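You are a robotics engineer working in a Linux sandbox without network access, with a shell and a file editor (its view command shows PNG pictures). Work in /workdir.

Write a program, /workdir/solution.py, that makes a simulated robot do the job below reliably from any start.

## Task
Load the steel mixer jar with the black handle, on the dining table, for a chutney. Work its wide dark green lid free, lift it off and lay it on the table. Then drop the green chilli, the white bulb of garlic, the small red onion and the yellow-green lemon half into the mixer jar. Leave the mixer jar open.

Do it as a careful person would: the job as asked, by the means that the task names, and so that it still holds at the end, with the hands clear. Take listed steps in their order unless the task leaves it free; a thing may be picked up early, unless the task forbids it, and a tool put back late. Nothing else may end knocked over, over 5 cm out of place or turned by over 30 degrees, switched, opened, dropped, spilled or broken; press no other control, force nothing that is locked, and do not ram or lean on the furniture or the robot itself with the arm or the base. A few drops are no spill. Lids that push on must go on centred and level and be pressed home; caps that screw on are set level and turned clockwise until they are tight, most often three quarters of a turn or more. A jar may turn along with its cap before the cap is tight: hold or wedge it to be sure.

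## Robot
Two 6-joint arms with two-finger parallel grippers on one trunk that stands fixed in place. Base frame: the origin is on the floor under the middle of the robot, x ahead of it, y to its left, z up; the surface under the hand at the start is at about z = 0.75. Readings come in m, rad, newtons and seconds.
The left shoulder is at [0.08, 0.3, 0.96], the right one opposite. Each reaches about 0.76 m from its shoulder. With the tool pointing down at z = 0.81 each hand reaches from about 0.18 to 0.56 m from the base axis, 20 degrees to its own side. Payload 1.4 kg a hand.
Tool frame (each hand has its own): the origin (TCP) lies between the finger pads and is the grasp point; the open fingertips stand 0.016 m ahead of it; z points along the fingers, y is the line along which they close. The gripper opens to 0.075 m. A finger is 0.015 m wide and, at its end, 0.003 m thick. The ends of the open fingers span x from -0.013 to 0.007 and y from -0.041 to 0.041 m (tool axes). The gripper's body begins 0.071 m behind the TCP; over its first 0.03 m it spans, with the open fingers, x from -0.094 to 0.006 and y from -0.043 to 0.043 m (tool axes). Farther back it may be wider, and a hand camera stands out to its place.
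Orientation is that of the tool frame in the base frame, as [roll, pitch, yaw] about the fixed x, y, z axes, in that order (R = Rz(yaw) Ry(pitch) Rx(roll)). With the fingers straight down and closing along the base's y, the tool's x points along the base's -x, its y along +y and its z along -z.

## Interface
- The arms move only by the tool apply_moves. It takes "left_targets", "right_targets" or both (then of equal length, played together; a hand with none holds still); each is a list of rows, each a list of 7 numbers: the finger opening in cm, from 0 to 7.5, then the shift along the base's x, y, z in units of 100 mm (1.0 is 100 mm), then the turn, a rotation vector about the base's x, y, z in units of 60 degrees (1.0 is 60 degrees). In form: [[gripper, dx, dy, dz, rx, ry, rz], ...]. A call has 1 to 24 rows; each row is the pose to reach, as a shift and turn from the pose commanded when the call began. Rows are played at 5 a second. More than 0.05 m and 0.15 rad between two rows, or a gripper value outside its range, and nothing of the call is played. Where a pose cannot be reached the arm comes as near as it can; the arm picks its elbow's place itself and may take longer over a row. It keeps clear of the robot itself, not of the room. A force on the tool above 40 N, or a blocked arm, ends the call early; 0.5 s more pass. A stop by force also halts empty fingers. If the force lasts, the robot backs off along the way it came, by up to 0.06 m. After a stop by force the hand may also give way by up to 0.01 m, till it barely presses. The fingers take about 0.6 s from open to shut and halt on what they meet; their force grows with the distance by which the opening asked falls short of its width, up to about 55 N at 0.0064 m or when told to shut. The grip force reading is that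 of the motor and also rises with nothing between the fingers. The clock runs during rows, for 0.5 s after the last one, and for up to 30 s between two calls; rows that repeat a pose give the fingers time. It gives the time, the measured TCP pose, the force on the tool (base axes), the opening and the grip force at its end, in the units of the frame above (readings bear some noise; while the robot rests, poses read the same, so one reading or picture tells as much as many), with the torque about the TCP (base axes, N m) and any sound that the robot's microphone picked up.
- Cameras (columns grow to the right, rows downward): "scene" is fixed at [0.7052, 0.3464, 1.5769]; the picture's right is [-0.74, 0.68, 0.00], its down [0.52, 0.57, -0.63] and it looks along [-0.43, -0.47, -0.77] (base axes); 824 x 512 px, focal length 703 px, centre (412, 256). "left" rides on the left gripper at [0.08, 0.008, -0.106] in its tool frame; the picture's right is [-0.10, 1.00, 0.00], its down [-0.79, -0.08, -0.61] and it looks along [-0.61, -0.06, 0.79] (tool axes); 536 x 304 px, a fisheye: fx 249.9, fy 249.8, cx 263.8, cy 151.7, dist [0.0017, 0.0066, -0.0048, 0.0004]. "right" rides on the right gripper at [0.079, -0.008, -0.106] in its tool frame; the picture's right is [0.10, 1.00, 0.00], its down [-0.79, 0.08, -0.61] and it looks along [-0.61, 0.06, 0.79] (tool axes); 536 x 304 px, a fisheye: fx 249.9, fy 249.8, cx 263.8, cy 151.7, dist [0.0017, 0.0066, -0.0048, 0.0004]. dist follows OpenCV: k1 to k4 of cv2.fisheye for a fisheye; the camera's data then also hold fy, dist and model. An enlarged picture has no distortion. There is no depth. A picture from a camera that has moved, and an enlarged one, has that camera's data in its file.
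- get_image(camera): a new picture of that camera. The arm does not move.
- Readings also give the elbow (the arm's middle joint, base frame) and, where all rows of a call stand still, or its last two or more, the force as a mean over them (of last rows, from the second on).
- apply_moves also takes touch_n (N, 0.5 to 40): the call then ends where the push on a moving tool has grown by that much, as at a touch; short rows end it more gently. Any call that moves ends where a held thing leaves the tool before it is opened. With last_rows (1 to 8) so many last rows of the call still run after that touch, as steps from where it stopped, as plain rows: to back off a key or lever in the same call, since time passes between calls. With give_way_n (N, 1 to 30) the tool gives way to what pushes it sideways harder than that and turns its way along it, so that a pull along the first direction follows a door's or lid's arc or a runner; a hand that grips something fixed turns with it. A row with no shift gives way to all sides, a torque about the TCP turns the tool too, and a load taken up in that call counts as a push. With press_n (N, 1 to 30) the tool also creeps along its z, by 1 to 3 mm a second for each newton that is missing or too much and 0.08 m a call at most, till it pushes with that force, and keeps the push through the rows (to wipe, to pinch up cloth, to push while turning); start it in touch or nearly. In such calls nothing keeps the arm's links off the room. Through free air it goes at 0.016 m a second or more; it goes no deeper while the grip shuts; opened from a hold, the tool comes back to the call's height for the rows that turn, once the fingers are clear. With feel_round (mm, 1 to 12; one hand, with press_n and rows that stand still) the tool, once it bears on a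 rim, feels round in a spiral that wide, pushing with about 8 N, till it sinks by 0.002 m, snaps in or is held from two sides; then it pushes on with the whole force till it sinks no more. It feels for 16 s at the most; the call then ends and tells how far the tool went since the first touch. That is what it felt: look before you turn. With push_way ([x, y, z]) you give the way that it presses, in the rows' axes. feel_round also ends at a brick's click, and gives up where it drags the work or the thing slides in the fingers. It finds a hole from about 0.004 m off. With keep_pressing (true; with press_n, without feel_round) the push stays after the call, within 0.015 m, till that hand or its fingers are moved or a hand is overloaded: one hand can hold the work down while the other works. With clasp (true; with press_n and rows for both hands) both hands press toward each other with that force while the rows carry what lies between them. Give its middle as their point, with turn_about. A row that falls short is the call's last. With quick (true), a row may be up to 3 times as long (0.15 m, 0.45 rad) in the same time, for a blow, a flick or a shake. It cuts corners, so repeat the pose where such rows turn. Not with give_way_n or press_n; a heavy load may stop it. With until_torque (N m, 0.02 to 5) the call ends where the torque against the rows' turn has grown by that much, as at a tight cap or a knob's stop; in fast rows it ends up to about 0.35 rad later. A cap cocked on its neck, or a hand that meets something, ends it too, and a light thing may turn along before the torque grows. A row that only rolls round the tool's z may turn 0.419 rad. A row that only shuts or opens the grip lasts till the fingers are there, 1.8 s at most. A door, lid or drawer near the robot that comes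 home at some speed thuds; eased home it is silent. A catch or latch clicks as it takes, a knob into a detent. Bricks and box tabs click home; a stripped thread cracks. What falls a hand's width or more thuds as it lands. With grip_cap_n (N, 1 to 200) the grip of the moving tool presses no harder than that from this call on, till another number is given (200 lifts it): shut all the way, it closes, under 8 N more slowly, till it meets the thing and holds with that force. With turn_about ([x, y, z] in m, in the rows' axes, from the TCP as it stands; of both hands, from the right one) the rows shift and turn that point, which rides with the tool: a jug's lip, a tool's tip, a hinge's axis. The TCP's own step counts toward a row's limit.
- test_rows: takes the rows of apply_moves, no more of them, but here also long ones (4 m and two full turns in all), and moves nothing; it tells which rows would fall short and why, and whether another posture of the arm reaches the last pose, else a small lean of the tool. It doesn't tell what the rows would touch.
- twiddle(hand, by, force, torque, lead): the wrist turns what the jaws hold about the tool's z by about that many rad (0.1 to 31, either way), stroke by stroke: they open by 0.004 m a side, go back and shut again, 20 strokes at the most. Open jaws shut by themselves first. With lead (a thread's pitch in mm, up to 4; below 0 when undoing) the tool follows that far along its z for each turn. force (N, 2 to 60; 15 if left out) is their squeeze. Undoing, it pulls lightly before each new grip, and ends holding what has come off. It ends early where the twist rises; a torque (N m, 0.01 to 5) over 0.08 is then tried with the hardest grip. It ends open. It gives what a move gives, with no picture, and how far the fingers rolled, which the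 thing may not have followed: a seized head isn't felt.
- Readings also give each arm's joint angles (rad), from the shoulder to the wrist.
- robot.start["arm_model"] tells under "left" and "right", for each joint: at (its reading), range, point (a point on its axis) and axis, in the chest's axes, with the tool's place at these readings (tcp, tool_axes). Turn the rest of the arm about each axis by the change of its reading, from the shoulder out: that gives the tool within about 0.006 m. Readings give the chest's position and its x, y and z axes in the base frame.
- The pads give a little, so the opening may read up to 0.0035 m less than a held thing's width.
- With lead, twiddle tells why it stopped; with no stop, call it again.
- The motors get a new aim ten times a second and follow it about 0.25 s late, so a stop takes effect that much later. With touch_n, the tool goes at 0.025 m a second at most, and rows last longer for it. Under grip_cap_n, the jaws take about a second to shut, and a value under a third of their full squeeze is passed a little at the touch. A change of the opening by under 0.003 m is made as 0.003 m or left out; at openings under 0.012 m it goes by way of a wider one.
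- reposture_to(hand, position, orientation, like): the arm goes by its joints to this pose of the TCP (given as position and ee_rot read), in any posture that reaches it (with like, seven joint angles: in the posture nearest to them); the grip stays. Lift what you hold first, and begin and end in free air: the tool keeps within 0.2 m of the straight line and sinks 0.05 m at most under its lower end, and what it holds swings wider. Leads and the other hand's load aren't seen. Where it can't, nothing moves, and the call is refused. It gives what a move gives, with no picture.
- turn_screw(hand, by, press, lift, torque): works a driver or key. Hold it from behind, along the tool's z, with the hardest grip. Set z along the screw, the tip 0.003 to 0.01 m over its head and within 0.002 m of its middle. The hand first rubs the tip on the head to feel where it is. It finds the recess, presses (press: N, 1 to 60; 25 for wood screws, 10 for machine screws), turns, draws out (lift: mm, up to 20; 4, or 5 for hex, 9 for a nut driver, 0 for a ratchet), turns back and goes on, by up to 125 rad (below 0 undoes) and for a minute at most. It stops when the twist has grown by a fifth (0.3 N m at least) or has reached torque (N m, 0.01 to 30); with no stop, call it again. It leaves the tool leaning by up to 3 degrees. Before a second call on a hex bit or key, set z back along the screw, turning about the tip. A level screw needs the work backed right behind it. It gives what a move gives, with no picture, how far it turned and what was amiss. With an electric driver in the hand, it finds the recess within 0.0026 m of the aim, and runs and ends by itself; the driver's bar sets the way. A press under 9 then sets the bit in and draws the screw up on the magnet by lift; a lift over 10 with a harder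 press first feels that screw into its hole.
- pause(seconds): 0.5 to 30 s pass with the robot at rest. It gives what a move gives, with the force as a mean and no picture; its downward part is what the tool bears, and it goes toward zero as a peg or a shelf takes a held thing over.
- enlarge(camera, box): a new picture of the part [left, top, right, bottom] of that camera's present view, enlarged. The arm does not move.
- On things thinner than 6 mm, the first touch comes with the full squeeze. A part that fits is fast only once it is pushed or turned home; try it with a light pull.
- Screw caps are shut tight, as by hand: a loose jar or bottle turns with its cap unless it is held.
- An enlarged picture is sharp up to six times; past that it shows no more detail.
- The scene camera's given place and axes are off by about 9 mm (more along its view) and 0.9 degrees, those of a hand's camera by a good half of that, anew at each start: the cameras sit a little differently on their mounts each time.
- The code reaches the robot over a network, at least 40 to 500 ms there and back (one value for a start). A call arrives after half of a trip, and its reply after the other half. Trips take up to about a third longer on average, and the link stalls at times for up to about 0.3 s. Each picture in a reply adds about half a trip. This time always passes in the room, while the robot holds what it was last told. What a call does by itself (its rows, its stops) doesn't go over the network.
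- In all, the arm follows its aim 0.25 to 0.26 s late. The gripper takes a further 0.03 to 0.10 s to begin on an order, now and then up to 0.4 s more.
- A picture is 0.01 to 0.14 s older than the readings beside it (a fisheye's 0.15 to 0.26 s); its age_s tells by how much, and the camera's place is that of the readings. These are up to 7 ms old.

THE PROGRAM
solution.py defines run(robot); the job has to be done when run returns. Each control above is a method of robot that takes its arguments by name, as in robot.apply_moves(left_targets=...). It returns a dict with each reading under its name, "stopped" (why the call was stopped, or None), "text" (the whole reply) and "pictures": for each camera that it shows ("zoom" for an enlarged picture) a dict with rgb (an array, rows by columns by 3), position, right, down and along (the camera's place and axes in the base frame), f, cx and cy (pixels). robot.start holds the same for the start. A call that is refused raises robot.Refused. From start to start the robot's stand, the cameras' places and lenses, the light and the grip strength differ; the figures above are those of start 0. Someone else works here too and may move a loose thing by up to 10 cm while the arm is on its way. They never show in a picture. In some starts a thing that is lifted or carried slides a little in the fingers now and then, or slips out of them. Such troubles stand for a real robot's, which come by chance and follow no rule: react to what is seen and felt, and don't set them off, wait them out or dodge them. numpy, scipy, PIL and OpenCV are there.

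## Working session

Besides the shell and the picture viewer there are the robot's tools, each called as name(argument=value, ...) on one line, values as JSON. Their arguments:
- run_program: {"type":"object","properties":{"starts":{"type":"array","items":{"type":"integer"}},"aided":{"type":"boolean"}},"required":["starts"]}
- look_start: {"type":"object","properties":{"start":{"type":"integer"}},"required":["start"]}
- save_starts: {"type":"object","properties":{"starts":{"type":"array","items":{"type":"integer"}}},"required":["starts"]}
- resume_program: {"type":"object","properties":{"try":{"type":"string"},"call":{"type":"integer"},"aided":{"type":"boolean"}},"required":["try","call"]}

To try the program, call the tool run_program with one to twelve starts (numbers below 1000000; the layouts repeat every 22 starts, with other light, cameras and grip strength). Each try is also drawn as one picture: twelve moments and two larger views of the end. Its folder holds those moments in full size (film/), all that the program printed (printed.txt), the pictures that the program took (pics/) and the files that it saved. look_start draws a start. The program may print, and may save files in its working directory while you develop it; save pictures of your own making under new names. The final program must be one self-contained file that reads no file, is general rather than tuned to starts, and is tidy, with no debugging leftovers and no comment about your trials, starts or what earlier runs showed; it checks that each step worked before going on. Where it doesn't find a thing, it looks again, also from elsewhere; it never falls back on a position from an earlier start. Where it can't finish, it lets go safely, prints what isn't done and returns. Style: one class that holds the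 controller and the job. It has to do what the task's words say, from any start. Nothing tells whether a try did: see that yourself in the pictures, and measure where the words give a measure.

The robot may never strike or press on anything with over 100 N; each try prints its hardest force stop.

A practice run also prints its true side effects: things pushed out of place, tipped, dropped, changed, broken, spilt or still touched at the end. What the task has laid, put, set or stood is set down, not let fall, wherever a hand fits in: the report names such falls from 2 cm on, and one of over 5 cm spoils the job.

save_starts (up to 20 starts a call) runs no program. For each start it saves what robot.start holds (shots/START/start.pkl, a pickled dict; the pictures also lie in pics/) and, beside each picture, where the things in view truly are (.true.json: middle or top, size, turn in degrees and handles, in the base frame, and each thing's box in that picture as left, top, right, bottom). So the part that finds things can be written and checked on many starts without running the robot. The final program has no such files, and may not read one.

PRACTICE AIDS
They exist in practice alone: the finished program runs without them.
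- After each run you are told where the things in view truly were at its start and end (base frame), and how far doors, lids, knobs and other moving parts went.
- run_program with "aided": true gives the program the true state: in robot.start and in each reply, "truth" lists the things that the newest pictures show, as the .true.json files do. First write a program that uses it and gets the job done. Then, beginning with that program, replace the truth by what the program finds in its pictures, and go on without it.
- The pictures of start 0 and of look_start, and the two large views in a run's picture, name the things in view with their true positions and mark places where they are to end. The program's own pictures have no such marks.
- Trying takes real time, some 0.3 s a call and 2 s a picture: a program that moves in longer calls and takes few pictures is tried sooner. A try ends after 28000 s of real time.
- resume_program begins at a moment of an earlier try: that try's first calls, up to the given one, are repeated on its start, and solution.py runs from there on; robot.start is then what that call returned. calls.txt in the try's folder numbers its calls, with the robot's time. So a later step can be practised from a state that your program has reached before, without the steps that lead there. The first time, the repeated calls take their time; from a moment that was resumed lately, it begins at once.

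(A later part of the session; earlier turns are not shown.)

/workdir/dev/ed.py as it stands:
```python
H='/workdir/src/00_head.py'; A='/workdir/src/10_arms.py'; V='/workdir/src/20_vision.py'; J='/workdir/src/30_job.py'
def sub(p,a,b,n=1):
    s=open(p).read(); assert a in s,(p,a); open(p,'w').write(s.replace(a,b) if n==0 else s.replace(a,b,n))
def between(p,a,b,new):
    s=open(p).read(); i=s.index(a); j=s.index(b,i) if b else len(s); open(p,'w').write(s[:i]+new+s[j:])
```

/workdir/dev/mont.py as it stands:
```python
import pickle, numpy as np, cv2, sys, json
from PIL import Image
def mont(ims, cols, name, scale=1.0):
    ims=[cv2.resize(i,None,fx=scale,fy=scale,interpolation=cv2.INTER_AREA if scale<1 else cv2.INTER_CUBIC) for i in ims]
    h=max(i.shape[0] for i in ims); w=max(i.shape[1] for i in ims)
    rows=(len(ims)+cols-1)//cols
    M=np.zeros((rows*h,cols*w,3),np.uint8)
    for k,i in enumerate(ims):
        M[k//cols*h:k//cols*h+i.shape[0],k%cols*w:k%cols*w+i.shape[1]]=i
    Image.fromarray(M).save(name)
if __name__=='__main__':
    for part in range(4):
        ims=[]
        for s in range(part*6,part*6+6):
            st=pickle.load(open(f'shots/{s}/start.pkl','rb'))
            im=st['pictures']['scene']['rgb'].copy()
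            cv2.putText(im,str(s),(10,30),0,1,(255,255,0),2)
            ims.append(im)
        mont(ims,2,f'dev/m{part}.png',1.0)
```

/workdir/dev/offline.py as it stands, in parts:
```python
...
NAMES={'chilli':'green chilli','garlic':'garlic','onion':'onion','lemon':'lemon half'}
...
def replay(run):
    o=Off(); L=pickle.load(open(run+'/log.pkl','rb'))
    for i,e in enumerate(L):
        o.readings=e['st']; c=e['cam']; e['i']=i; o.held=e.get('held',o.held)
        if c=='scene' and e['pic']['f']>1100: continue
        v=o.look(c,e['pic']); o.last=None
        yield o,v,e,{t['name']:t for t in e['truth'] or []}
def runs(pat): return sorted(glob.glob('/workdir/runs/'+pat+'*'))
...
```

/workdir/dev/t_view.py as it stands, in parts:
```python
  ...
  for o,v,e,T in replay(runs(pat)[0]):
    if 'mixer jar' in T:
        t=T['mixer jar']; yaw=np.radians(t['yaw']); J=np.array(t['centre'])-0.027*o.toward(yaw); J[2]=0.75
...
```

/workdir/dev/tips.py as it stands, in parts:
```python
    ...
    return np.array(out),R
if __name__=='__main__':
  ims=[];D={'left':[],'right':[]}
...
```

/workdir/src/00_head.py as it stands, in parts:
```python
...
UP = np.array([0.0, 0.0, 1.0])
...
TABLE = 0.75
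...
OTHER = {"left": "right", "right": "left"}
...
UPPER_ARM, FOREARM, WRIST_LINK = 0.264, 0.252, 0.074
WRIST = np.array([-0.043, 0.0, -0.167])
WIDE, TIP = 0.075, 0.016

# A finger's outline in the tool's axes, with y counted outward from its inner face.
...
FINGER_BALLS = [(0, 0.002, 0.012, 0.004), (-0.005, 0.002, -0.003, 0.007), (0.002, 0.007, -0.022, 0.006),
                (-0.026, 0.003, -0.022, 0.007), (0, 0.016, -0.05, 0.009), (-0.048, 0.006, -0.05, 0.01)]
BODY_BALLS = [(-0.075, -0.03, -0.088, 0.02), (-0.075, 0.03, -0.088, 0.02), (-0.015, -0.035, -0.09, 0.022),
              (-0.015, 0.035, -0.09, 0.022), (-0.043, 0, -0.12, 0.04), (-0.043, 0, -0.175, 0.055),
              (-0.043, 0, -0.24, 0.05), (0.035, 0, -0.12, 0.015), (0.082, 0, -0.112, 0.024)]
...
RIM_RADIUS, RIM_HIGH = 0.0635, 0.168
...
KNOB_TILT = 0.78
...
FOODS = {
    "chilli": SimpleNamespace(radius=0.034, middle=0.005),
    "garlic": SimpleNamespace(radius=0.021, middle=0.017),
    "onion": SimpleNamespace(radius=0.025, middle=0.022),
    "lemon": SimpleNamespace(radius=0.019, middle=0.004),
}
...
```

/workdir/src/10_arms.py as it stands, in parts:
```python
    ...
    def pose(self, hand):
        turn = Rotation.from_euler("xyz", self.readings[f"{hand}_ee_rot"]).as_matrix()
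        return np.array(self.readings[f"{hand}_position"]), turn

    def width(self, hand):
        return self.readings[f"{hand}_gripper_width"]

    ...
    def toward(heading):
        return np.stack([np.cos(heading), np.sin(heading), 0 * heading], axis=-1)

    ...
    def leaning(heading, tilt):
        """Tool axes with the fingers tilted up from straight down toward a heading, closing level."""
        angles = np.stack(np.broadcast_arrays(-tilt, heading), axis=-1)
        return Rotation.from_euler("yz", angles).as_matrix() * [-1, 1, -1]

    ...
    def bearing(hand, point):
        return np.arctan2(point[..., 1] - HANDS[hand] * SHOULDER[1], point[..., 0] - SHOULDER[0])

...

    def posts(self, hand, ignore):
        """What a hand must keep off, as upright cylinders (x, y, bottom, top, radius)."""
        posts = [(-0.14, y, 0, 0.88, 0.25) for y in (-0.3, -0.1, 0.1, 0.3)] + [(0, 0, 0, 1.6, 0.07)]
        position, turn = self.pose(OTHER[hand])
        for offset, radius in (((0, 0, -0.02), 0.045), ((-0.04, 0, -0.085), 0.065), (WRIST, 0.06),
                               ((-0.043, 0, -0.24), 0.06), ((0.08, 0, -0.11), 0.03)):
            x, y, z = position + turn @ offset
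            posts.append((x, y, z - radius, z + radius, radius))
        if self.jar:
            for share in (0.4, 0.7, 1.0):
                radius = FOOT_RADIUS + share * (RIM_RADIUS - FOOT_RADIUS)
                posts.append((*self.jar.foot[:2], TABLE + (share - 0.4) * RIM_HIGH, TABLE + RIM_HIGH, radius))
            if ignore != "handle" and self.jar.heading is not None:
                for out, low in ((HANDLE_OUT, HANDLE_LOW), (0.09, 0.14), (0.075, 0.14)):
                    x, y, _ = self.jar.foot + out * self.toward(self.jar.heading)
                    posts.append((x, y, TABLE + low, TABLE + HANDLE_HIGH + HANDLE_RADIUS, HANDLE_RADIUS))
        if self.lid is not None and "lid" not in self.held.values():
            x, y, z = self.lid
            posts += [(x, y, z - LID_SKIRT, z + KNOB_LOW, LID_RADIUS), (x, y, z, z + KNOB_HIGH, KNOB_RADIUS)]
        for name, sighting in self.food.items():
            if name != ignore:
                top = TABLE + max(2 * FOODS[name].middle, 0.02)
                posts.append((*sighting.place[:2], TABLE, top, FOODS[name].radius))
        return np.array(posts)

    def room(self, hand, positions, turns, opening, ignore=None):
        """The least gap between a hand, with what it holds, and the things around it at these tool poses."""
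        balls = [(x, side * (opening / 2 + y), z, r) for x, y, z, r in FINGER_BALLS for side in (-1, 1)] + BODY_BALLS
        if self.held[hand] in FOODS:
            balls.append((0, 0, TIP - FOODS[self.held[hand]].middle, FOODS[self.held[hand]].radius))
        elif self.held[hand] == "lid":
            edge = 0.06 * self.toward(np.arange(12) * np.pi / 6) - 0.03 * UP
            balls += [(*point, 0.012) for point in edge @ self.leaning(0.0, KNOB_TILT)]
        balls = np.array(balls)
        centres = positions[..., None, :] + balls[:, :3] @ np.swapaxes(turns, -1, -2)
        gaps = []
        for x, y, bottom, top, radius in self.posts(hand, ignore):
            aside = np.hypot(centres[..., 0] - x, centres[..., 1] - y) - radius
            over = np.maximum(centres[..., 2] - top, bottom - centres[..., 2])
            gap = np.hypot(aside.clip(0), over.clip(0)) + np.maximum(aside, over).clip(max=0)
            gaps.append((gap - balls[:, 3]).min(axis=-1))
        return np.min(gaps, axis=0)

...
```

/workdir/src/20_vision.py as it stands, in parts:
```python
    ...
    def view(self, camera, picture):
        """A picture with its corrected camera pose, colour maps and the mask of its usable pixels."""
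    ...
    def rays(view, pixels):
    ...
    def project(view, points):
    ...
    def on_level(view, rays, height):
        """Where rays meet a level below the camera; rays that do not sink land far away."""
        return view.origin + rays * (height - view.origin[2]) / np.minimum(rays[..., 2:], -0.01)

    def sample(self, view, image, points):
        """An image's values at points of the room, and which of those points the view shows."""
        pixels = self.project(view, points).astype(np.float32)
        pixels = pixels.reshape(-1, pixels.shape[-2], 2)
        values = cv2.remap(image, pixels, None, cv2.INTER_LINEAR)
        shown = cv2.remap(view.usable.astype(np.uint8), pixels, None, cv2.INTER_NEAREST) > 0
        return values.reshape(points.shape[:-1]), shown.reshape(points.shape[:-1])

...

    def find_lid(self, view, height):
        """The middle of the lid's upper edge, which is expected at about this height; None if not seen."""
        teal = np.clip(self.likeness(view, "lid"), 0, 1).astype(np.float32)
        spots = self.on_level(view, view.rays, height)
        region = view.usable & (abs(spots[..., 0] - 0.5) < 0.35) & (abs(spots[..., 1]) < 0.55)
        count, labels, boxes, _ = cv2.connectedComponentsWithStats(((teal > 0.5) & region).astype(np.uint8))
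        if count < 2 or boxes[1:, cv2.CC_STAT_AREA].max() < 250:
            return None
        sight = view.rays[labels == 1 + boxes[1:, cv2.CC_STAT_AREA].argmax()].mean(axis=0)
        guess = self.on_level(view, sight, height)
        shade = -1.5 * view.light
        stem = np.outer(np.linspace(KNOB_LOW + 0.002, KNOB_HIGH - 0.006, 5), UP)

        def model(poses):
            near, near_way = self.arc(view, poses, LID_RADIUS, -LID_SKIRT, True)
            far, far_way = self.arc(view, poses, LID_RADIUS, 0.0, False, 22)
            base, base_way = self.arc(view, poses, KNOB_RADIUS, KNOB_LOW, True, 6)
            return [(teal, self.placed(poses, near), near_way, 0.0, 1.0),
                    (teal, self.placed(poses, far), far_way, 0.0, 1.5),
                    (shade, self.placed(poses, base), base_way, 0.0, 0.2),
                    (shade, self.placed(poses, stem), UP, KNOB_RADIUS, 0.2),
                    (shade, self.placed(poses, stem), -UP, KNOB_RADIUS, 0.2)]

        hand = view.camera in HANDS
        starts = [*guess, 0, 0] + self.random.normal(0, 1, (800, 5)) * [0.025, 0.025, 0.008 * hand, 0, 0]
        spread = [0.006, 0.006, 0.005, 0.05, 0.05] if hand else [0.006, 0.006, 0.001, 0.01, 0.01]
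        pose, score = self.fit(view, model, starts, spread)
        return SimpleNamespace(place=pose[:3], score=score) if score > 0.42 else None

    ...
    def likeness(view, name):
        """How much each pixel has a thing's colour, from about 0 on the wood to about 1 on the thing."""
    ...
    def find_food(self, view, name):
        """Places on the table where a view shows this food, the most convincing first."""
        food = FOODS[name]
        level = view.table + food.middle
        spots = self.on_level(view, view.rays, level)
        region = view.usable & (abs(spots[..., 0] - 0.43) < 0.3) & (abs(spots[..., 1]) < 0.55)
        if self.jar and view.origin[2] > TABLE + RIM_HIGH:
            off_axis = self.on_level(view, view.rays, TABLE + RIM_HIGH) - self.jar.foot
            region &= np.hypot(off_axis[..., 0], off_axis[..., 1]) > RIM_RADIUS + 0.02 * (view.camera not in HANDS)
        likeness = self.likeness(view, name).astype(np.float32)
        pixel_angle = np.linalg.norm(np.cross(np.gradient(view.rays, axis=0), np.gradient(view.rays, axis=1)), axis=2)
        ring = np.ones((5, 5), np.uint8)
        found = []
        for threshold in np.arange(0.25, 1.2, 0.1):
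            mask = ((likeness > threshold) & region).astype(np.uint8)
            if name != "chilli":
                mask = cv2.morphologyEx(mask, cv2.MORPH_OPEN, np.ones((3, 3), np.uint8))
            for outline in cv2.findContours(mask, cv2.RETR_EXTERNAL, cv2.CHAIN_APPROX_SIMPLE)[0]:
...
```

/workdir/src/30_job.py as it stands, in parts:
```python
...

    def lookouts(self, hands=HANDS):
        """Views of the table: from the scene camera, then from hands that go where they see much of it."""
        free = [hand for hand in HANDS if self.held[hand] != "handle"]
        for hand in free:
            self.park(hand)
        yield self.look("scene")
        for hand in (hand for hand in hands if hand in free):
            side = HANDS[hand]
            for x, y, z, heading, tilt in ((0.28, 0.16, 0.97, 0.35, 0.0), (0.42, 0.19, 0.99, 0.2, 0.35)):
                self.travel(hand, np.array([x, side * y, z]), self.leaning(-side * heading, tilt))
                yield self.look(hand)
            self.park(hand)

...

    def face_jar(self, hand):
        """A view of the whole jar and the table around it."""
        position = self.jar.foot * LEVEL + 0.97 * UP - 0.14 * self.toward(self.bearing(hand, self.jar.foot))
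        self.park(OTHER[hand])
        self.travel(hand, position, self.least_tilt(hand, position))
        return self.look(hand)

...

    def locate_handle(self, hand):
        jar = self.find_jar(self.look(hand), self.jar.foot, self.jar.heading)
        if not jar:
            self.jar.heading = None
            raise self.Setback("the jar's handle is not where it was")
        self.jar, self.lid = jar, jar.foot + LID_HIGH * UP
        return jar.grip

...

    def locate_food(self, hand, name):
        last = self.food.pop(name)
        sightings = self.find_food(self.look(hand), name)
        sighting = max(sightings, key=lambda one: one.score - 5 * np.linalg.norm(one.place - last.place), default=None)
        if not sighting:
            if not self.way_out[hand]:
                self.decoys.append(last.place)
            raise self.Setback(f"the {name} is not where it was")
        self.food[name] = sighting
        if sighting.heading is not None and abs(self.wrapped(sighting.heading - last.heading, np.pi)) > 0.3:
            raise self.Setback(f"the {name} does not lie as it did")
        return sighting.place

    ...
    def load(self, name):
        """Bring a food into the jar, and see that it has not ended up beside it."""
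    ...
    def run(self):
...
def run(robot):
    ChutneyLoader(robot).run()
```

View /workdir/dev/m1.png

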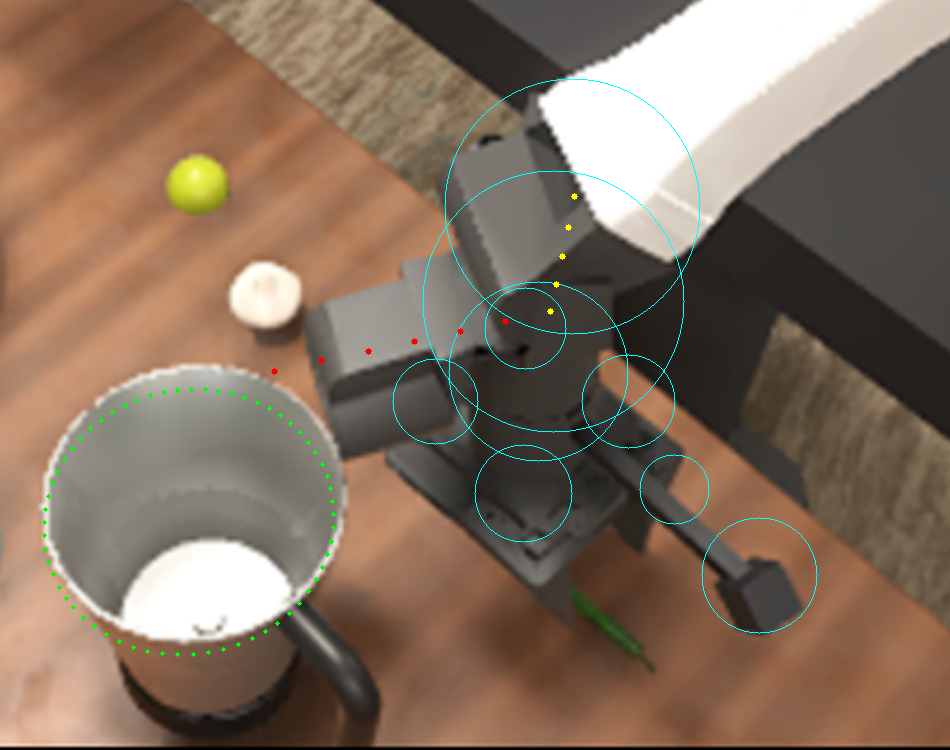

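```bash
cd /workdir/dev && cat > t_fp.py <<'E'
from offline import *
from multiprocessing import Pool
def one(run):
    out=[]; known={}
    for o,v,e,T in replay(run):
        known.update(T)
        if 'mixer jar' in known:
            t=known['mixer jar']; yaw=np.radians(t['yaw']); J=np.array(t['centre'])-0.027*o.toward(yaw); J[2]=0.75
            o.jar=SimpleNamespace(foot=J,heading=yaw)
        if not any(k in e['tag'] for k in('lookouts','face_jar','start')): continue
        if e['i']>80: break
        for n in FOODS:
            c=np.array(known.get(NAMES[n],{'centre':[9,9,9]})['centre']); ontable=c[2]<0.78 and np.linalg.norm((c-J)[:2])>0.06 and NAMES[n] in T
            f=o.find_food(v,n); hit=False
            for s in f:
                err=np.linalg.norm((s.place-c)[:2]); ok=err<0.06 and ontable; hit|=ok
                out.append((run[-6:],e['i'],e['cam'],n,ok,s.score,s.distance,s.place,err,o.project(v,s.place)))
            if ontable and not hit: out.append((run[-6:],e['i'],e['cam'],n,None,0,np.linalg.norm(c-v.origin),c,0,o.project(v,c)))
    return out
if __name__=='__main__':
    R=sum(Pool(6).map(one,runs(sys.argv[1])),[]); pickle.dump(R,open('/tmp/fp.pkl','wb'))
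    for n in FOODS:
        tp=[r for r in R if r[3]==n and r[4]]; print(n,'true',len(tp),'score pct',np.percentile([r[5] for r in tp],[5,25,50,95])*100,'err',np.percentile([r[8] for r in tp],[50,90,100])*1000,'missed',sum(r[3]==n and r[4] is None for r in R))
    for r in R:
        if r[4] is False and r[5]>0.45: print(*r[:4],round(r[5],2),round(r[6],2),(r[7]*1000).round(),r[9].round())
E
nproc; time python t_fp.py 00[78]
```

```text
2
chilli true 44 score pct [121.8 151.2 179.7 197.1] err [19.2 32.  36.9] missed 14
garlic true 47 score pct [126.2 141.5 157.2 197.6] err [14.5 28.9 55.1] missed 17
onion true 63 score pct [ 42.2  90.5 118.8 181.7] err [20.8 36.5 45.1] missed 42
lemon true 40 score pct [187.4 193.2 198.1 199.7] err [17.6 29.8 39.1] missed 34
real	0m18.367s
user	0m33.256s
sys	0m2.146s
```

```bash
cd /workdir/dev && cat > t_fp2.py <<'E'
from offline import *
from multiprocessing import Pool
def one(run):
    out=[]; known={}
    for o,v,e,T in replay(run):
        known.update(T)
        if 'mixer jar' in known:
            t=known['mixer jar']; yaw=np.radians(t['yaw']); J=np.array(t['centre'])-0.027*o.toward(yaw); J[2]=0.75
        if not any(k in e['tag'] for k in('lookouts','face_jar','start','locate_food')): continue
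        if e['i']>90: break
        for n in FOODS:
            if 'locate_food' in e['tag'] and e['i']<58: continue
            c=np.array(known.get(NAMES[n],{'centre':[9,9,9]})['centre']); ontable=c[2]<0.78 and np.linalg.norm((c-J)[:2])>0.06
            for s in o.find_food(v,n):
                err=np.linalg.norm((s.place-c)[:2]); ok=err<0.06 and ontable
                m=o.on_level(v,s.place-v.origin,0.918)
                if not ok and s.score>0.3: print(run[-6:],e['i'],e['cam'],e['tag'][-14:],n,round(s.score,2),round(s.distance,2),(s.place*1000).round(),'offaxis',round(np.linalg.norm((m-J)[:2])*1000),'camdist',round(np.linalg.norm(v.origin-J-[0,0,0.168]),2),o.project(v,s.place).round(),flush=True)
if __name__=='__main__': Pool(2).map(one,runs(sys.argv[1]))
E
python t_fp2.py 00[78] | sort -k1,1 -k2,2n | awk '{k=$1$3$4$5; if(c[k]++<2)print}' | head -60
```

```text
start0 0 scene start chilli 0.34 0.89 [517.  59. 755.] offaxis 57 camdist 0.74 [366. 471.]
start0 0 scene start garlic 0.81 0.9 [501.  17. 767.] offaxis 21 camdist 0.74 [354. 434.]
start0 2 left start garlic 0.39 0.36 [494. 523. 767.] offaxis 344 camdist 0.32 [437. 136.]
start0 2 left start garlic 0.54 0.33 [439. 519. 767.] offaxis 351 camdist 0.32 [445. 100.]
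start0 3 scene urvey.lookouts chilli 0.37 0.89 [519.  58. 755.] offaxis 58 camdist 0.74 [364. 471.]
start0 3 scene urvey.lookouts garlic 0.52 0.9 [502.  18. 767.] offaxis 22 camdist 0.74 [353. 435.]
start0 5 right urvey.lookouts chilli 0.31 0.65 [711. 195. 755.] offaxis 100 camdist 0.38 [381. 160.]
start0 5 right urvey.lookouts chilli 0.4 0.79 [716. 388. 755.] offaxis 22 camdist 0.38 [427. 172.]
start0 6 scene expr>.lookouts chilli 0.35 0.89 [518.  58. 755.] offaxis 58 camdist 0.74 [365. 471.]
start0 6 scene expr>.lookouts garlic 0.43 0.9 [502.  18. 767.] offaxis 22 camdist 0.74 [353. 435.]
start0 7 left andle.face_jar lemon 1.87 0.52 [ 352. -231.  754.] offaxis 215 camdist 0.29 [ 91. 103.]
start0 8 right andle.face_jar chilli 0.83 0.52 [603. 233. 755.] offaxis 86 camdist 0.29 [289. 147.]
start0 8 right andle.face_jar chilli 1.89 0.49 [636. 145. 755.] offaxis 94 camdist 0.29 [246. 136.]
start0 8 right andle.face_jar garlic 0.86 0.59 [641. 325. 767.] offaxis 62 camdist 0.29 [302. 173.]
start0 10 scene expr>.lookouts chilli 0.39 0.89 [518.  59. 755.] offaxis 58 camdist 0.74 [365. 471.]
start0 10 scene expr>.lookouts garlic 0.43 0.9 [502.  18. 767.] offaxis 22 camdist 0.74 [353. 435.]
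start0 11 left andle.face_jar lemon 1.89 0.52 [ 352. -230.  754.] offaxis 214 camdist 0.29 [ 91. 103.]
start0 32 left load.face_jar lemon 1.91 0.51 [ 353. -230.  754.] offaxis 209 camdist 0.28 [ 93. 104.]
start0 39 right load.face_jar chilli 1.33 0.36 [555. -94. 755.] offaxis 192 camdist 0.28 [161.  44.]
start0 59 right in.locate_food chilli 1.01 0.39 [544. -90. 755.] offaxis 308 camdist 0.4 [237. 222.]
start0 59 right in.locate_food garlic 0.36 0.64 [391. 362. 767.] offaxis 248 camdist 0.4 [451. 240.]
start0 60 right in.locate_food chilli 0.37 0.69 [397. 439. 755.] offaxis 359 camdist 0.38 [470. 261.]
start0 66 right load.face_jar chilli 1.38 0.36 [556. -95. 755.] offaxis 190 camdist 0.28 [159.  43.]
start0 67 scene table.lookouts garlic 1.25 0.94 [ 621. -118.  767.] offaxis 152 camdist 0.74 [210. 420.]
start0 70 right table.lookouts chilli 1.41 0.47 [540. -92. 755.] offaxis 262 camdist 0.44 [236. 194.]
start0 71 right table.lookouts chilli 0.53 0.4 [545. -98. 755.] offaxis 247 camdist 0.38 [299.  78.]
start0 75 left expr>.lookouts garlic 0.37 0.48 [655. 371. 767.] offaxis 234 camdist 0.3 [392.  94.]
start0 76 right expr>.lookouts chilli 1.25 0.47 [541. -99. 755.] offaxis 261 camdist 0.43 [235. 194.]
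start0 77 right expr>.lookouts chilli 0.71 0.4 [550. -97. 755.] offaxis 247 camdist 0.38 [300.  78.]
start1 0 scene start chilli 0.63 0.91 [454.  32. 755.] offaxis 76 camdist 0.76 [378. 456.]
start1 0 scene start garlic 0.63 0.92 [457. -18. 767.] offaxis 39 camdist 0.76 [350. 427.]
start1 2 left start garlic 0.32 0.33 [549. 348. 767.] offaxis 310 camdist 0.33 [313. 180.]
start1 3 scene urvey.lookouts garlic 0.64 0.92 [457. -18. 767.] offaxis 39 camdist 0.76 [350. 427.]
start1 5 right urvey.lookouts chilli 0.76 0.55 [647.  80. 755.] offaxis 90 camdist 0.32 [355. 131.]
start1 5 right urvey.lookouts chilli 1.79 0.65 [635. 246. 755.] offaxis 10 camdist 0.32 [411. 143.]
start1 5 right urvey.lookouts garlic 0.46 0.62 [580. 248. 767.] offaxis 24 camdist 0.32 [428. 135.]
start1 22 scene lookouts garlic 1.0 0.92 [625. -92. 767.] offaxis 149 camdist 0.76 [203. 474.]
start2 0 scene start chilli 0.52 0.9 [513.  -9. 755.] offaxis 50 camdist 0.74 [366. 475.]
start2 0 scene start garlic 0.82 0.9 [480. -17. 767.] offaxis 18 camdist 0.74 [373. 445.]
start2 1 right start chilli 0.3 0.91 [672. 499. 755.] offaxis 133 camdist 0.39 [521. 221.]
start2 1 right start chilli 0.65 0.83 [709. 378. 755.] offaxis 152 camdist 0.39 [495. 232.]
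start2 2 left start garlic 0.31 0.33 [577. 352. 767.] offaxis 325 camdist 0.35 [314. 195.]
start2 2 left start garlic 0.36 0.31 [438. 499. 767.] offaxis 382 camdist 0.35 [440.  96.]
start2 3 scene urvey.lookouts chilli 0.36 0.9 [512.  -4. 755.] offaxis 50 camdist 0.74 [370. 475.]
start2 3 scene urvey.lookouts garlic 0.52 0.9 [480. -17. 767.] offaxis 19 camdist 0.74 [373. 445.]
start2 4 right urvey.lookouts chilli 0.76 0.69 [702. 160. 755.] offaxis 88 camdist 0.42 [300. 257.]
start2 6 scene expr>.lookouts chilli 0.45 0.9 [512.  -4. 755.] offaxis 50 camdist 0.74 [370. 476.]
start2 6 scene expr>.lookouts garlic 0.53 0.9 [480. -17. 767.] offaxis 19 camdist 0.74 [373. 445.]
start2 60 scene table.lookouts chilli 0.48 0.92 [460. -14. 755.] offaxis 20 camdist 0.75 [384. 437.]
start2 60 scene table.lookouts lemon 1.93 0.92 [467. -12. 754.] offaxis 25 camdist 0.75 [382. 442.]
start2 61 left table.lookouts garlic 0.76 0.49 [579. 333. 767.] offaxis 283 camdist 0.39 [416. 166.]
start2 62 left table.lookouts garlic 0.76 0.45 [640. 346. 767.] offaxis 274 camdist 0.32 [384.  89.]
start2 65 left in.locate_food garlic 0.34 0.29 [629. 385. 767.] offaxis 338 camdist 0.34 [312. 100.]
start2 65 left in.locate_food garlic 0.36 0.29 [531. 510. 767.] offaxis 371 camdist 0.34 [437.  37.]
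start3 0 scene start chilli 0.78 0.87 [504.  32. 755.] offaxis 54 camdist 0.72 [386. 473.]
start3 0 scene start garlic 0.37 1.07 [ 191. -167.  767.] offaxis 266 camdist 0.72 [332. 248.]
start3 0 scene start garlic 0.86 0.88 [480.  23. 767.] offaxis 34 camdist 0.72 [386. 449.]
start3 2 left start garlic 0.38 0.34 [448. 512. 767.] offaxis 348 camdist 0.33 [438. 106.]
start3 3 scene urvey.lookouts chilli 0.49 0.88 [503.  31. 755.] offaxis 53 camdist 0.72 [386. 473.]
start3 3 scene urvey.lookouts garlic 0.35 1.07 [ 193. -169.  767.] offaxis 266 camdist 0.72 [330. 248.]
```

```bash
cd /workdir/dev && python t_view.py 008_start0 chilli 8,39,70 008_start0 garlic 67 008_start2 garlic 61,62 007_start1 chilli 5 008_start2 garlic 65 008_start3 garlic 2 | cut -c1-220
```

```text
008_start0 8 right old_jar.search_handle.face_jar ([(array([636., 145., 755.]), np.float64(1.89), np.float64(11.8)), (array([350., 174., 755.]), np.float64(1.5), np.float64(11.3)), (array([603., 233., 755.]), np.float64(
008_start0 39 right load.face_jar ([(array([555., -94., 755.]), np.float64(1.33), np.float64(10.0))], [0.525, 0.066, 0.787])
008_start0 70 right check_table.lookouts ([(array([540., -92., 755.]), np.float64(1.41), np.float64(10.3))], [0.525, 0.066, 0.787])
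008_start0 67 scene check_table.lookouts ([(array([ 621., -118.,  767.]), np.float64(1.25), np.float64(24.2))], [0.51, 0.043, 0.802])
008_start2 61 left check_table.lookouts ([(array([579., 333., 767.]), np.float64(0.76), np.float64(23.1))], [0.502, -0.009, 0.802])
008_start2 62 left check_table.lookouts ([(array([640., 346., 767.]), np.float64(0.76), np.float64(23.8))], [0.502, -0.009, 0.802])
007_start1 5 right survey.lookouts ([(array([319., 133., 755.]), np.float64(1.54), np.float64(11.8)), (array([647.,  80., 755.]), np.float64(0.76), np.float64(8.7))], [0.31, 0.141, 0.755])
008_start2 65 left load.pick.close_in.locate_food ([(array([627., 342., 767.]), np.float64(0.54), np.float64(17.3)), (array([531., 510., 767.]), np.float64(0.36), np.float64(23.5)), (array([629., 385., 767.]), np.float64
008_start3 2 left start ([(array([448., 512., 767.]), np.float64(0.38), np.float64(22.9)), (array([503., 514., 767.]), np.float64(0.29), np.float64(22.0))], [0.36, -0.07, 0.769])
```

View /workdir/dev/m1.png

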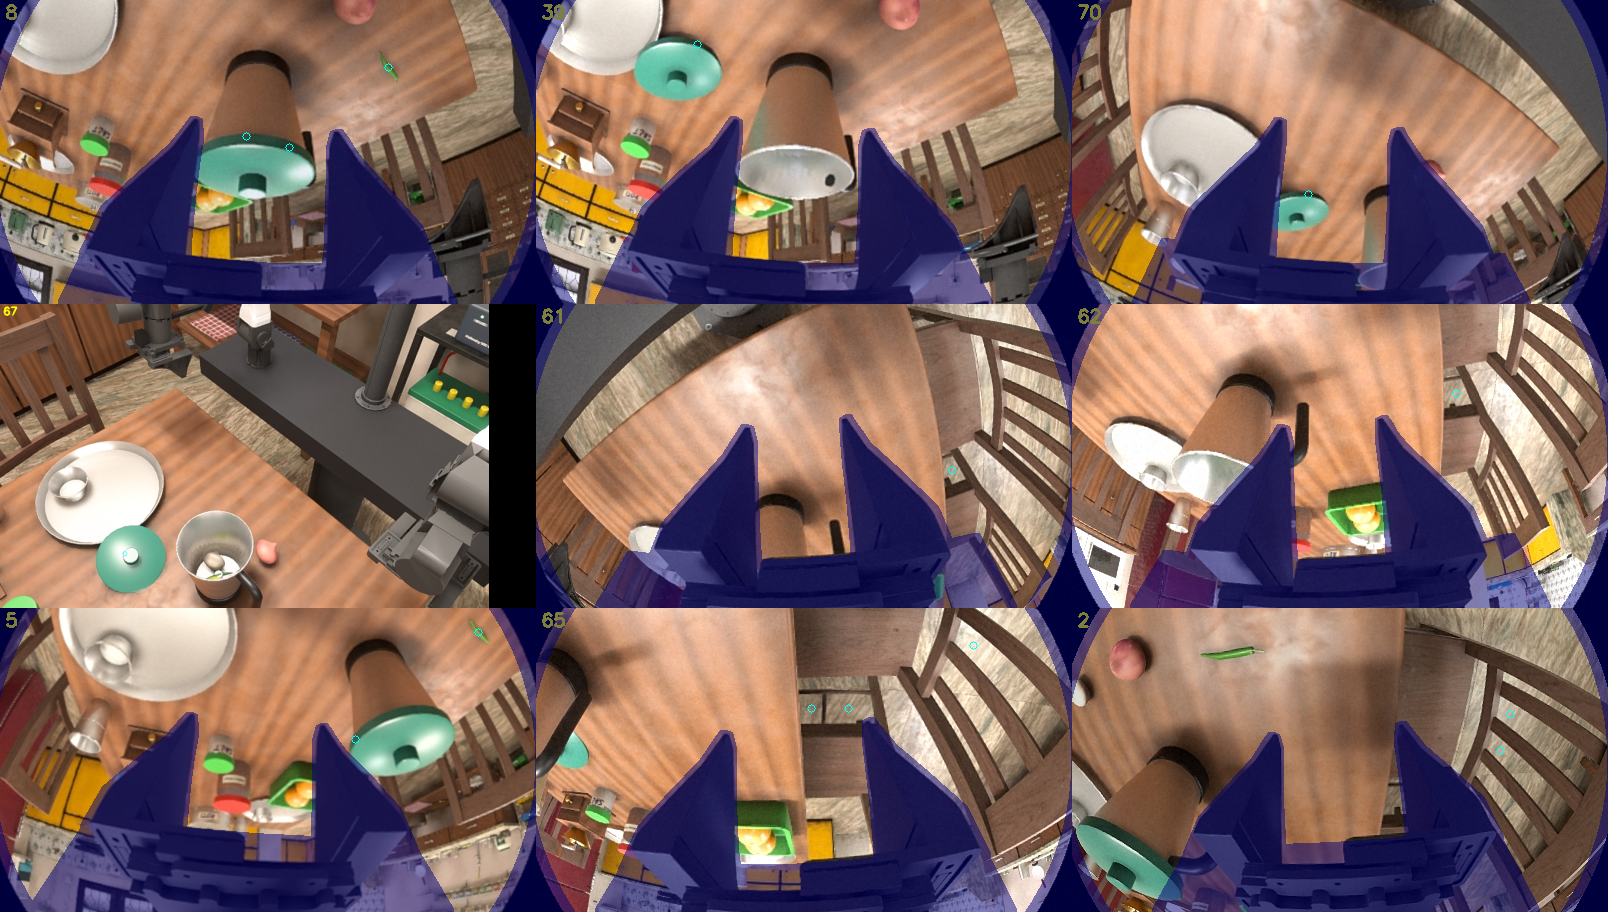

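```bash
cd /workdir/dev && cat > e1.py <<'E'
from ed import *
sub(H,"WRIST = np.array([-0.043, 0.0, -0.167])\n","WRIST = np.array([-0.043, 0.0, -0.167])\nMOTOR_OUT, MOTOR_RADIUS = 0.072, 0.048\n")
between(A,"    def posts(self, hand, ignore):","        if self.jar:\n",'''    def balls(self, hand, positions, turns, opening):
        """Middles and radii of balls that cover a hand, its wrist motor and what it holds at these tool poses."""
        balls = [(x, side * (opening / 2 + y), z, r) for x, y, z, r in FINGER_BALLS for side in (-1, 1)] + BODY_BALLS
        if self.held[hand] in FOODS:
            balls.append((0, 0, TIP - FOODS[self.held[hand]].middle, FOODS[self.held[hand]].radius))
        elif self.held[hand] == "lid":
            edge = 0.06 * self.toward(np.arange(12) * np.pi / 6) - 0.03 * UP
            balls += [(*point, 0.012) for point in edge @ self.leaning(0.0, KNOB_TILT)]
        balls = np.array(balls)
        middles = positions[..., None, :] + balls[:, :3] @ np.swapaxes(turns, -1, -2)
        wrist = positions + turns @ WRIST
        motor = wrist + MOTOR_OUT * np.cross(turns[..., 2], self.toward(self.bearing(hand, wrist) + np.pi / 2))
        return np.concatenate([middles, motor[..., None, :]], axis=-2), np.append(balls[:, 3], MOTOR_RADIUS)

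    def posts(self, hand, ignore):
        """What a hand must keep off, as upright cylinders (x, y, bottom, top, radius)."""
        posts = [(-0.14, y, 0, 0.88, 0.25) for y in (-0.3, -0.1, 0.1, 0.3)] + [(0, 0, 0, 1.6, 0.07)]
        other = OTHER[hand]
        for (x, y, z), radius in zip(*self.balls(other, *self.pose(other), self.width(other))):
            posts.append((x, y, z - radius, z + radius, radius))
''')
between(A,'''        balls = [(x, side * (opening / 2 + y), z, r) for x, y, z, r in FINGER_BALLS for side in (-1, 1)] + BODY_BALLS
        if self.held[hand] in FOODS:
            balls.append((0, 0, TIP - FOODS[self.held[hand]].middle, FOODS[self.held[hand]].radius))
        elif self.held[hand] == "lid":
            edge = 0.06 * self.toward(np.arange(12) * np.pi / 6) - 0.03 * UP
            balls += [(*point, 0.012) for point in edge @ self.leaning(0.0, KNOB_TILT)]
        balls = np.array(balls)
        centres''',"        return np.min(gaps, axis=0)",'''        middles, radii = self.balls(hand, positions, turns, opening)
        gaps = []
        for x, y, bottom, top, radius in self.posts(hand, ignore):
            aside = np.hypot(middles[..., 0] - x, middles[..., 1] - y) - radius
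            over = np.maximum(middles[..., 2] - top, bottom - middles[..., 2])
            gap = np.hypot(aside.clip(0), over.clip(0)) + np.maximum(aside, over).clip(max=0)
            gaps.append((gap - radii).min(axis=-1))
''')
# lid mask
between(V,"    def find_lid(self, view, height):","        guess = self.on_level(view, sight, height)",'''    def lid_patch(self, view):
        """The pixels within the outline of the largest patch of the lid's colour."""
        spots = self.on_level(view, view.rays, TABLE + RIM_HIGH / 2)
        region = view.usable & (abs(spots[..., 0] - 0.5) < 0.45) & (abs(spots[..., 1]) < 0.6)
        teal = ((self.likeness(view, "lid") > 0.5) & region).astype(np.uint8)
        outlines = cv2.findContours(teal, cv2.RETR_EXTERNAL, cv2.CHAIN_APPROX_SIMPLE)[0]
        outline = max(outlines, key=cv2.contourArea, default=None)
        patch = np.zeros_like(teal)
        if outline is not None and cv2.contourArea(outline) > 250:
            cv2.drawContours(patch, [outline], 0, 1, -1)
        return patch

    def find_lid(self, view, height):
        """The middle of the lid's upper edge, which is expected at about this height; None if not seen."""
        patch = self.lid_patch(view) > 0
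        if not patch.any():
            return None
        teal = np.clip(self.likeness(view, "lid"), 0, 1).astype(np.float32)
''')
sub(V,"guess = self.on_level(view, sight, height)","guess = self.on_level(view, view.rays[patch].mean(axis=0), height)")
sub(V,"return SimpleNamespace(place=pose[:3], score=score) if score > 0.42 else None","return SimpleNamespace(place=pose[:3], lean=np.linalg.norm(pose[3:]), score=score) if score > 0.42 else None")
between(V,"        if self.jar and view.origin[2] > TABLE + RIM_HIGH:","        likeness = self.likeness(view, name)",'''        region &= cv2.dilate(self.lid_patch(view), np.ones((9, 9), np.uint8)) == 0
        if self.jar and view.origin[2] > TABLE + RIM_HIGH:
            off_axis = self.on_level(view, view.rays, TABLE + RIM_HIGH) - self.jar.foot
            region &= np.hypot(off_axis[..., 0], off_axis[..., 1]) > RIM_RADIUS + 0.015
''')
E
python e1.py && cat > t_fp.py <<'E'
from offline import *
from multiprocessing import Pool
def one(run):
    out=[]; known={}
    for o,v,e,T in replay(run):
        known.update(T)
        if 'mixer jar' in known:
            t=known['mixer jar']; yaw=np.radians(t['yaw']); J=np.array(t['centre'])-0.027*o.toward(yaw); J[2]=0.75
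            o.jar=SimpleNamespace(foot=J+[*np.random.default_rng(e['i']).normal(0,0.012,2),0],heading=yaw)
        if not any(k in e['tag'] for k in('lookouts','face_jar','start','locate_food')): continue
        if e['i']>80: break
        for n in FOODS:
            if n in e['held'].values(): continue
            c=np.array(known.get(NAMES[n],{'centre':[9,9,9]})['centre']); ontable=c[2]<0.78 and np.linalg.norm((c-J)[:2])>0.06
            f=o.find_food(v,n); hit=False; close='locate_food' in e['tag'] and np.linalg.norm((c-o.pose(e['cam'])[0])[:2])<0.07
            for s in f:
                err=np.linalg.norm((s.place-c)[:2]); ok=bool(err<0.07 and ontable); hit|=ok
                out.append((run[-6:],e['i'],e['cam'],n,ok,s.score,s.distance,s.place,err,o.project(v,s.place),close))
            if ontable and not hit and NAMES[n] in T: out.append((run[-6:],e['i'],e['cam'],n,None,0,np.linalg.norm(c-v.origin),c,0,o.project(v,c),close))
    return out
if __name__=='__main__':
    R=sum(Pool(2).map(one,runs(sys.argv[1])),[]); pickle.dump(R,open('/tmp/fp.pkl','wb'))
    for n in FOODS:
      for close in(True,False):
        tp=[r for r in R if r[3]==n and r[4] and r[10]==close]; print(n,'close' if close else 'far',len(tp),'score pct',np.percentile([r[5] for r in tp],[0,5,25,50])*100,'missed',sum(r[3]==n and r[4] is None and r[10]==close for r in R))
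      print('  FP',sorted([(round(float(r[5]),2),r[0],r[1],r[2]) for r in R if r[3]==n and r[4] is False])[::-1][:8])
E
time python t_fp.py 00[78]
```

```text
chilli close 34 score pct [134.6 146.3 159.4 166.4] missed 0
chilli far 44 score pct [ 32.  121.8 151.2 179.7] missed 14
  FP [(0.96, 'start3', 33, 'left'), (0.85, 'start6', 44, 'right'), (0.82, 'start6', 44, 'right'), (0.78, 'start6', 45, 'right'), (0.78, 'start0', 60, 'right'), (0.6, 'start3', 74, 'left'), (0.59, 'start3', 69, 'left'), (0.58, 'start3', 79, 'left')]
garlic close 30 score pct [ 37.8  80.1 105.1 119.6] missed 0
garlic far 50 score pct [ 33.5 101.2 135.5 150.3] missed 48
  FP [(1.27, 'start2', 49, 'right'), (1.19, 'start5', 59, 'left'), (1.17, 'start2', 75, 'left'), (1.15, 'start2', 53, 'right'), (1.1, 'start5', 72, 'left'), (1.06, 'start2', 69, 'left'), (1.02, 'start5', 56, 'left'), (0.99, 'start5', 75, 'left')]
onion close 37 score pct [111.5 143.2 152.6 160.5] missed 0
onion far 89 score pct [ 22.1  39.7  94.8 129.2] missed 90
  FP [(0.42, 'start0', 26, 'left'), (0.4, 'start0', 25, 'left'), (0.3, 'start2', 53, 'right'), (0.28, 'start5', 46, 'right'), (0.27, 'start0', 27, 'left'), (0.23, 'start0', 28, 'left'), (0.22, 'start2', 49, 'right')]
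lemon close 32 score pct [111.6 116.  145.3 172.2] missed 0
lemon far 54 score pct [170.  182.3 192.  198. ] missed 121
  FP [(0.93, 'start0', 40, 'left')]
real	0m28.411s
user	0m50.862s
sys	0m1.509s
```

```bash
cd /workdir/dev && python - <<'E'
import pickle,numpy as np
R=pickle.load(open('/tmp/fp.pkl','rb'))
for r in R:
    if r[3]=='garlic' and r[4] and r[5]<0.9: print(r[:3],round(r[5],2),r[10])
for r in R:
    if r[4] is False and r[5]>0.75: print(r[:4],round(r[5],2),(r[7]*1000).round(),r[9].round())
E
python t_view.py 008_start3 chilli 33 008_start6 chilli 44 008_start2 garlic 49,53,75 008_start5 garlic 59 >/dev/null
```

```text
('start0', 2, 'left') 0.87 False
('start0', 36, 'right') 0.77 True
('start2', 17, 'left') 0.33 False
('start3', 25, 'right') 0.38 True
('start3', 27, 'right') 0.89 True
('start5', 26, 'right') 0.84 True
('start0', 40, 'left', 'lemon') 0.93 [ 355. -270.  754.] [139. 170.]
('start0', 60, 'right', 'chilli') 0.78 [544. -94. 755.] [232. 254.]
('start2', 49, 'right', 'garlic') 1.27 [492. 447. 767.] [491. 231.]
('start2', 53, 'right', 'garlic') 1.15 [474. 409. 767.] [489. 233.]
('start2', 61, 'left', 'garlic') 0.76 [579. 333. 767.] [416. 166.]
('start2', 62, 'left', 'garlic') 0.76 [640. 346. 767.] [384.  89.]
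('start2', 67, 'left', 'garlic') 0.89 [607. 359. 767.] [236.  56.]
('start2', 69, 'left', 'garlic') 1.06 [630. 359. 767.] [243.  96.]
('start2', 70, 'left', 'garlic') 0.84 [612. 349. 767.] [251.  62.]
('start2', 72, 'left', 'garlic') 0.89 [634. 359. 767.] [245.  97.]
('start2', 73, 'left', 'garlic') 0.84 [616. 349. 767.] [249.  64.]
('start2', 75, 'left', 'garlic') 1.17 [628. 355. 767.] [250.  98.]
('start3', 33, 'left', 'chilli') 0.96 [ 548. -135.  755.] [319. 216.]
('start4', 49, 'left', 'garlic') 0.89 [549. 321. 767.] [409. 157.]
('start5', 56, 'left', 'garlic') 1.02 [556. 344. 767.] [385.  52.]
('start5', 59, 'left', 'garlic') 1.19 [579. 354. 767.] [261. 126.]
('start5', 71, 'left', 'garlic') 0.79 [501. 358. 767.] [427. 128.]
('start5', 72, 'left', 'garlic') 1.1 [581. 352. 767.] [258. 127.]
('start5', 73, 'left', 'garlic') 0.85 [595. 344. 767.] [254.  71.]
('start5', 75, 'left', 'garlic') 0.99 [598. 352. 767.] [243.  73.]
('start6', 44, 'right', 'chilli') 0.85 [360. 444. 755.] [484. 247.]
('start6', 44, 'right', 'chilli') 0.82 [402. 457. 755.] [472. 257.]
('start6', 45, 'right', 'chilli') 0.78 [376. 335. 755.] [474. 261.]
```

View /workdir/dev/m1.png

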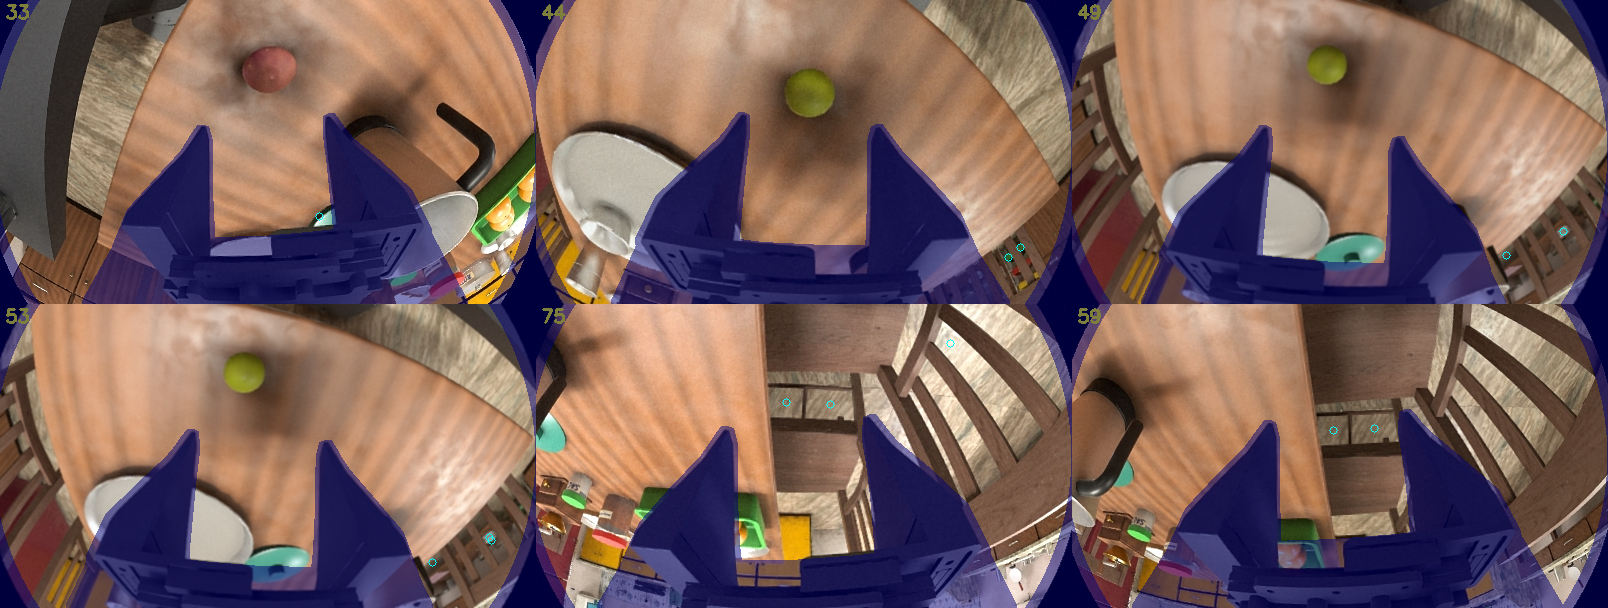

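```bash
cd /workdir/dev && cat > t_map.py <<'E'
from offline import *
ims=[]
xs,ys=np.meshgrid(np.arange(1.0,0.1,-0.005),np.arange(0.55,-0.55,-0.005),indexing='ij'); G=np.dstack([xs,ys,np.full(xs.shape,0.75)])
for pat in sys.argv[1:]:
    row=[]; S=[];W=[]
    for o,v,e,T in replay(runs(pat)[0]):
        if 'locate_handle' in e['tag']: break
        if e['i']>8 or e['i'] in(0,6): continue
        rgb=np.dstack([o.sample(v,v.rgb[...,k].copy(),G)[0] for k in range(3)]); 
        s=np.hypot(v.red,v.blue)/0.2+np.clip(-v.light-0.15,0,9)/0.4
        val,sh=o.sample(v,s.astype(np.float32),G); rgb[~sh]=0
        S.append((val<1)*sh); W.append(sh)
        row.append(np.vstack([rgb,np.dstack([((val<1)*175+80)*sh]*3).astype(np.uint8)]))
    m=(np.sum(S,0)/np.maximum(np.sum(W,0),1)*255).astype(np.uint8)
    row.append(np.vstack([np.dstack([m]*3),np.dstack([(m>127)*255]*3).astype(np.uint8)]))
    ims.append(np.hstack(row))
w=max(i.shape[1] for i in ims)
from PIL import Image
Image.fromarray(np.vstack([np.pad(i,((0,4),(0,w-i.shape[1]),(0,0))) for i in ims])).save('m1.png')
E
python t_map.py 008_start0 007_start1 008_start5
```

```text
(no output)
```

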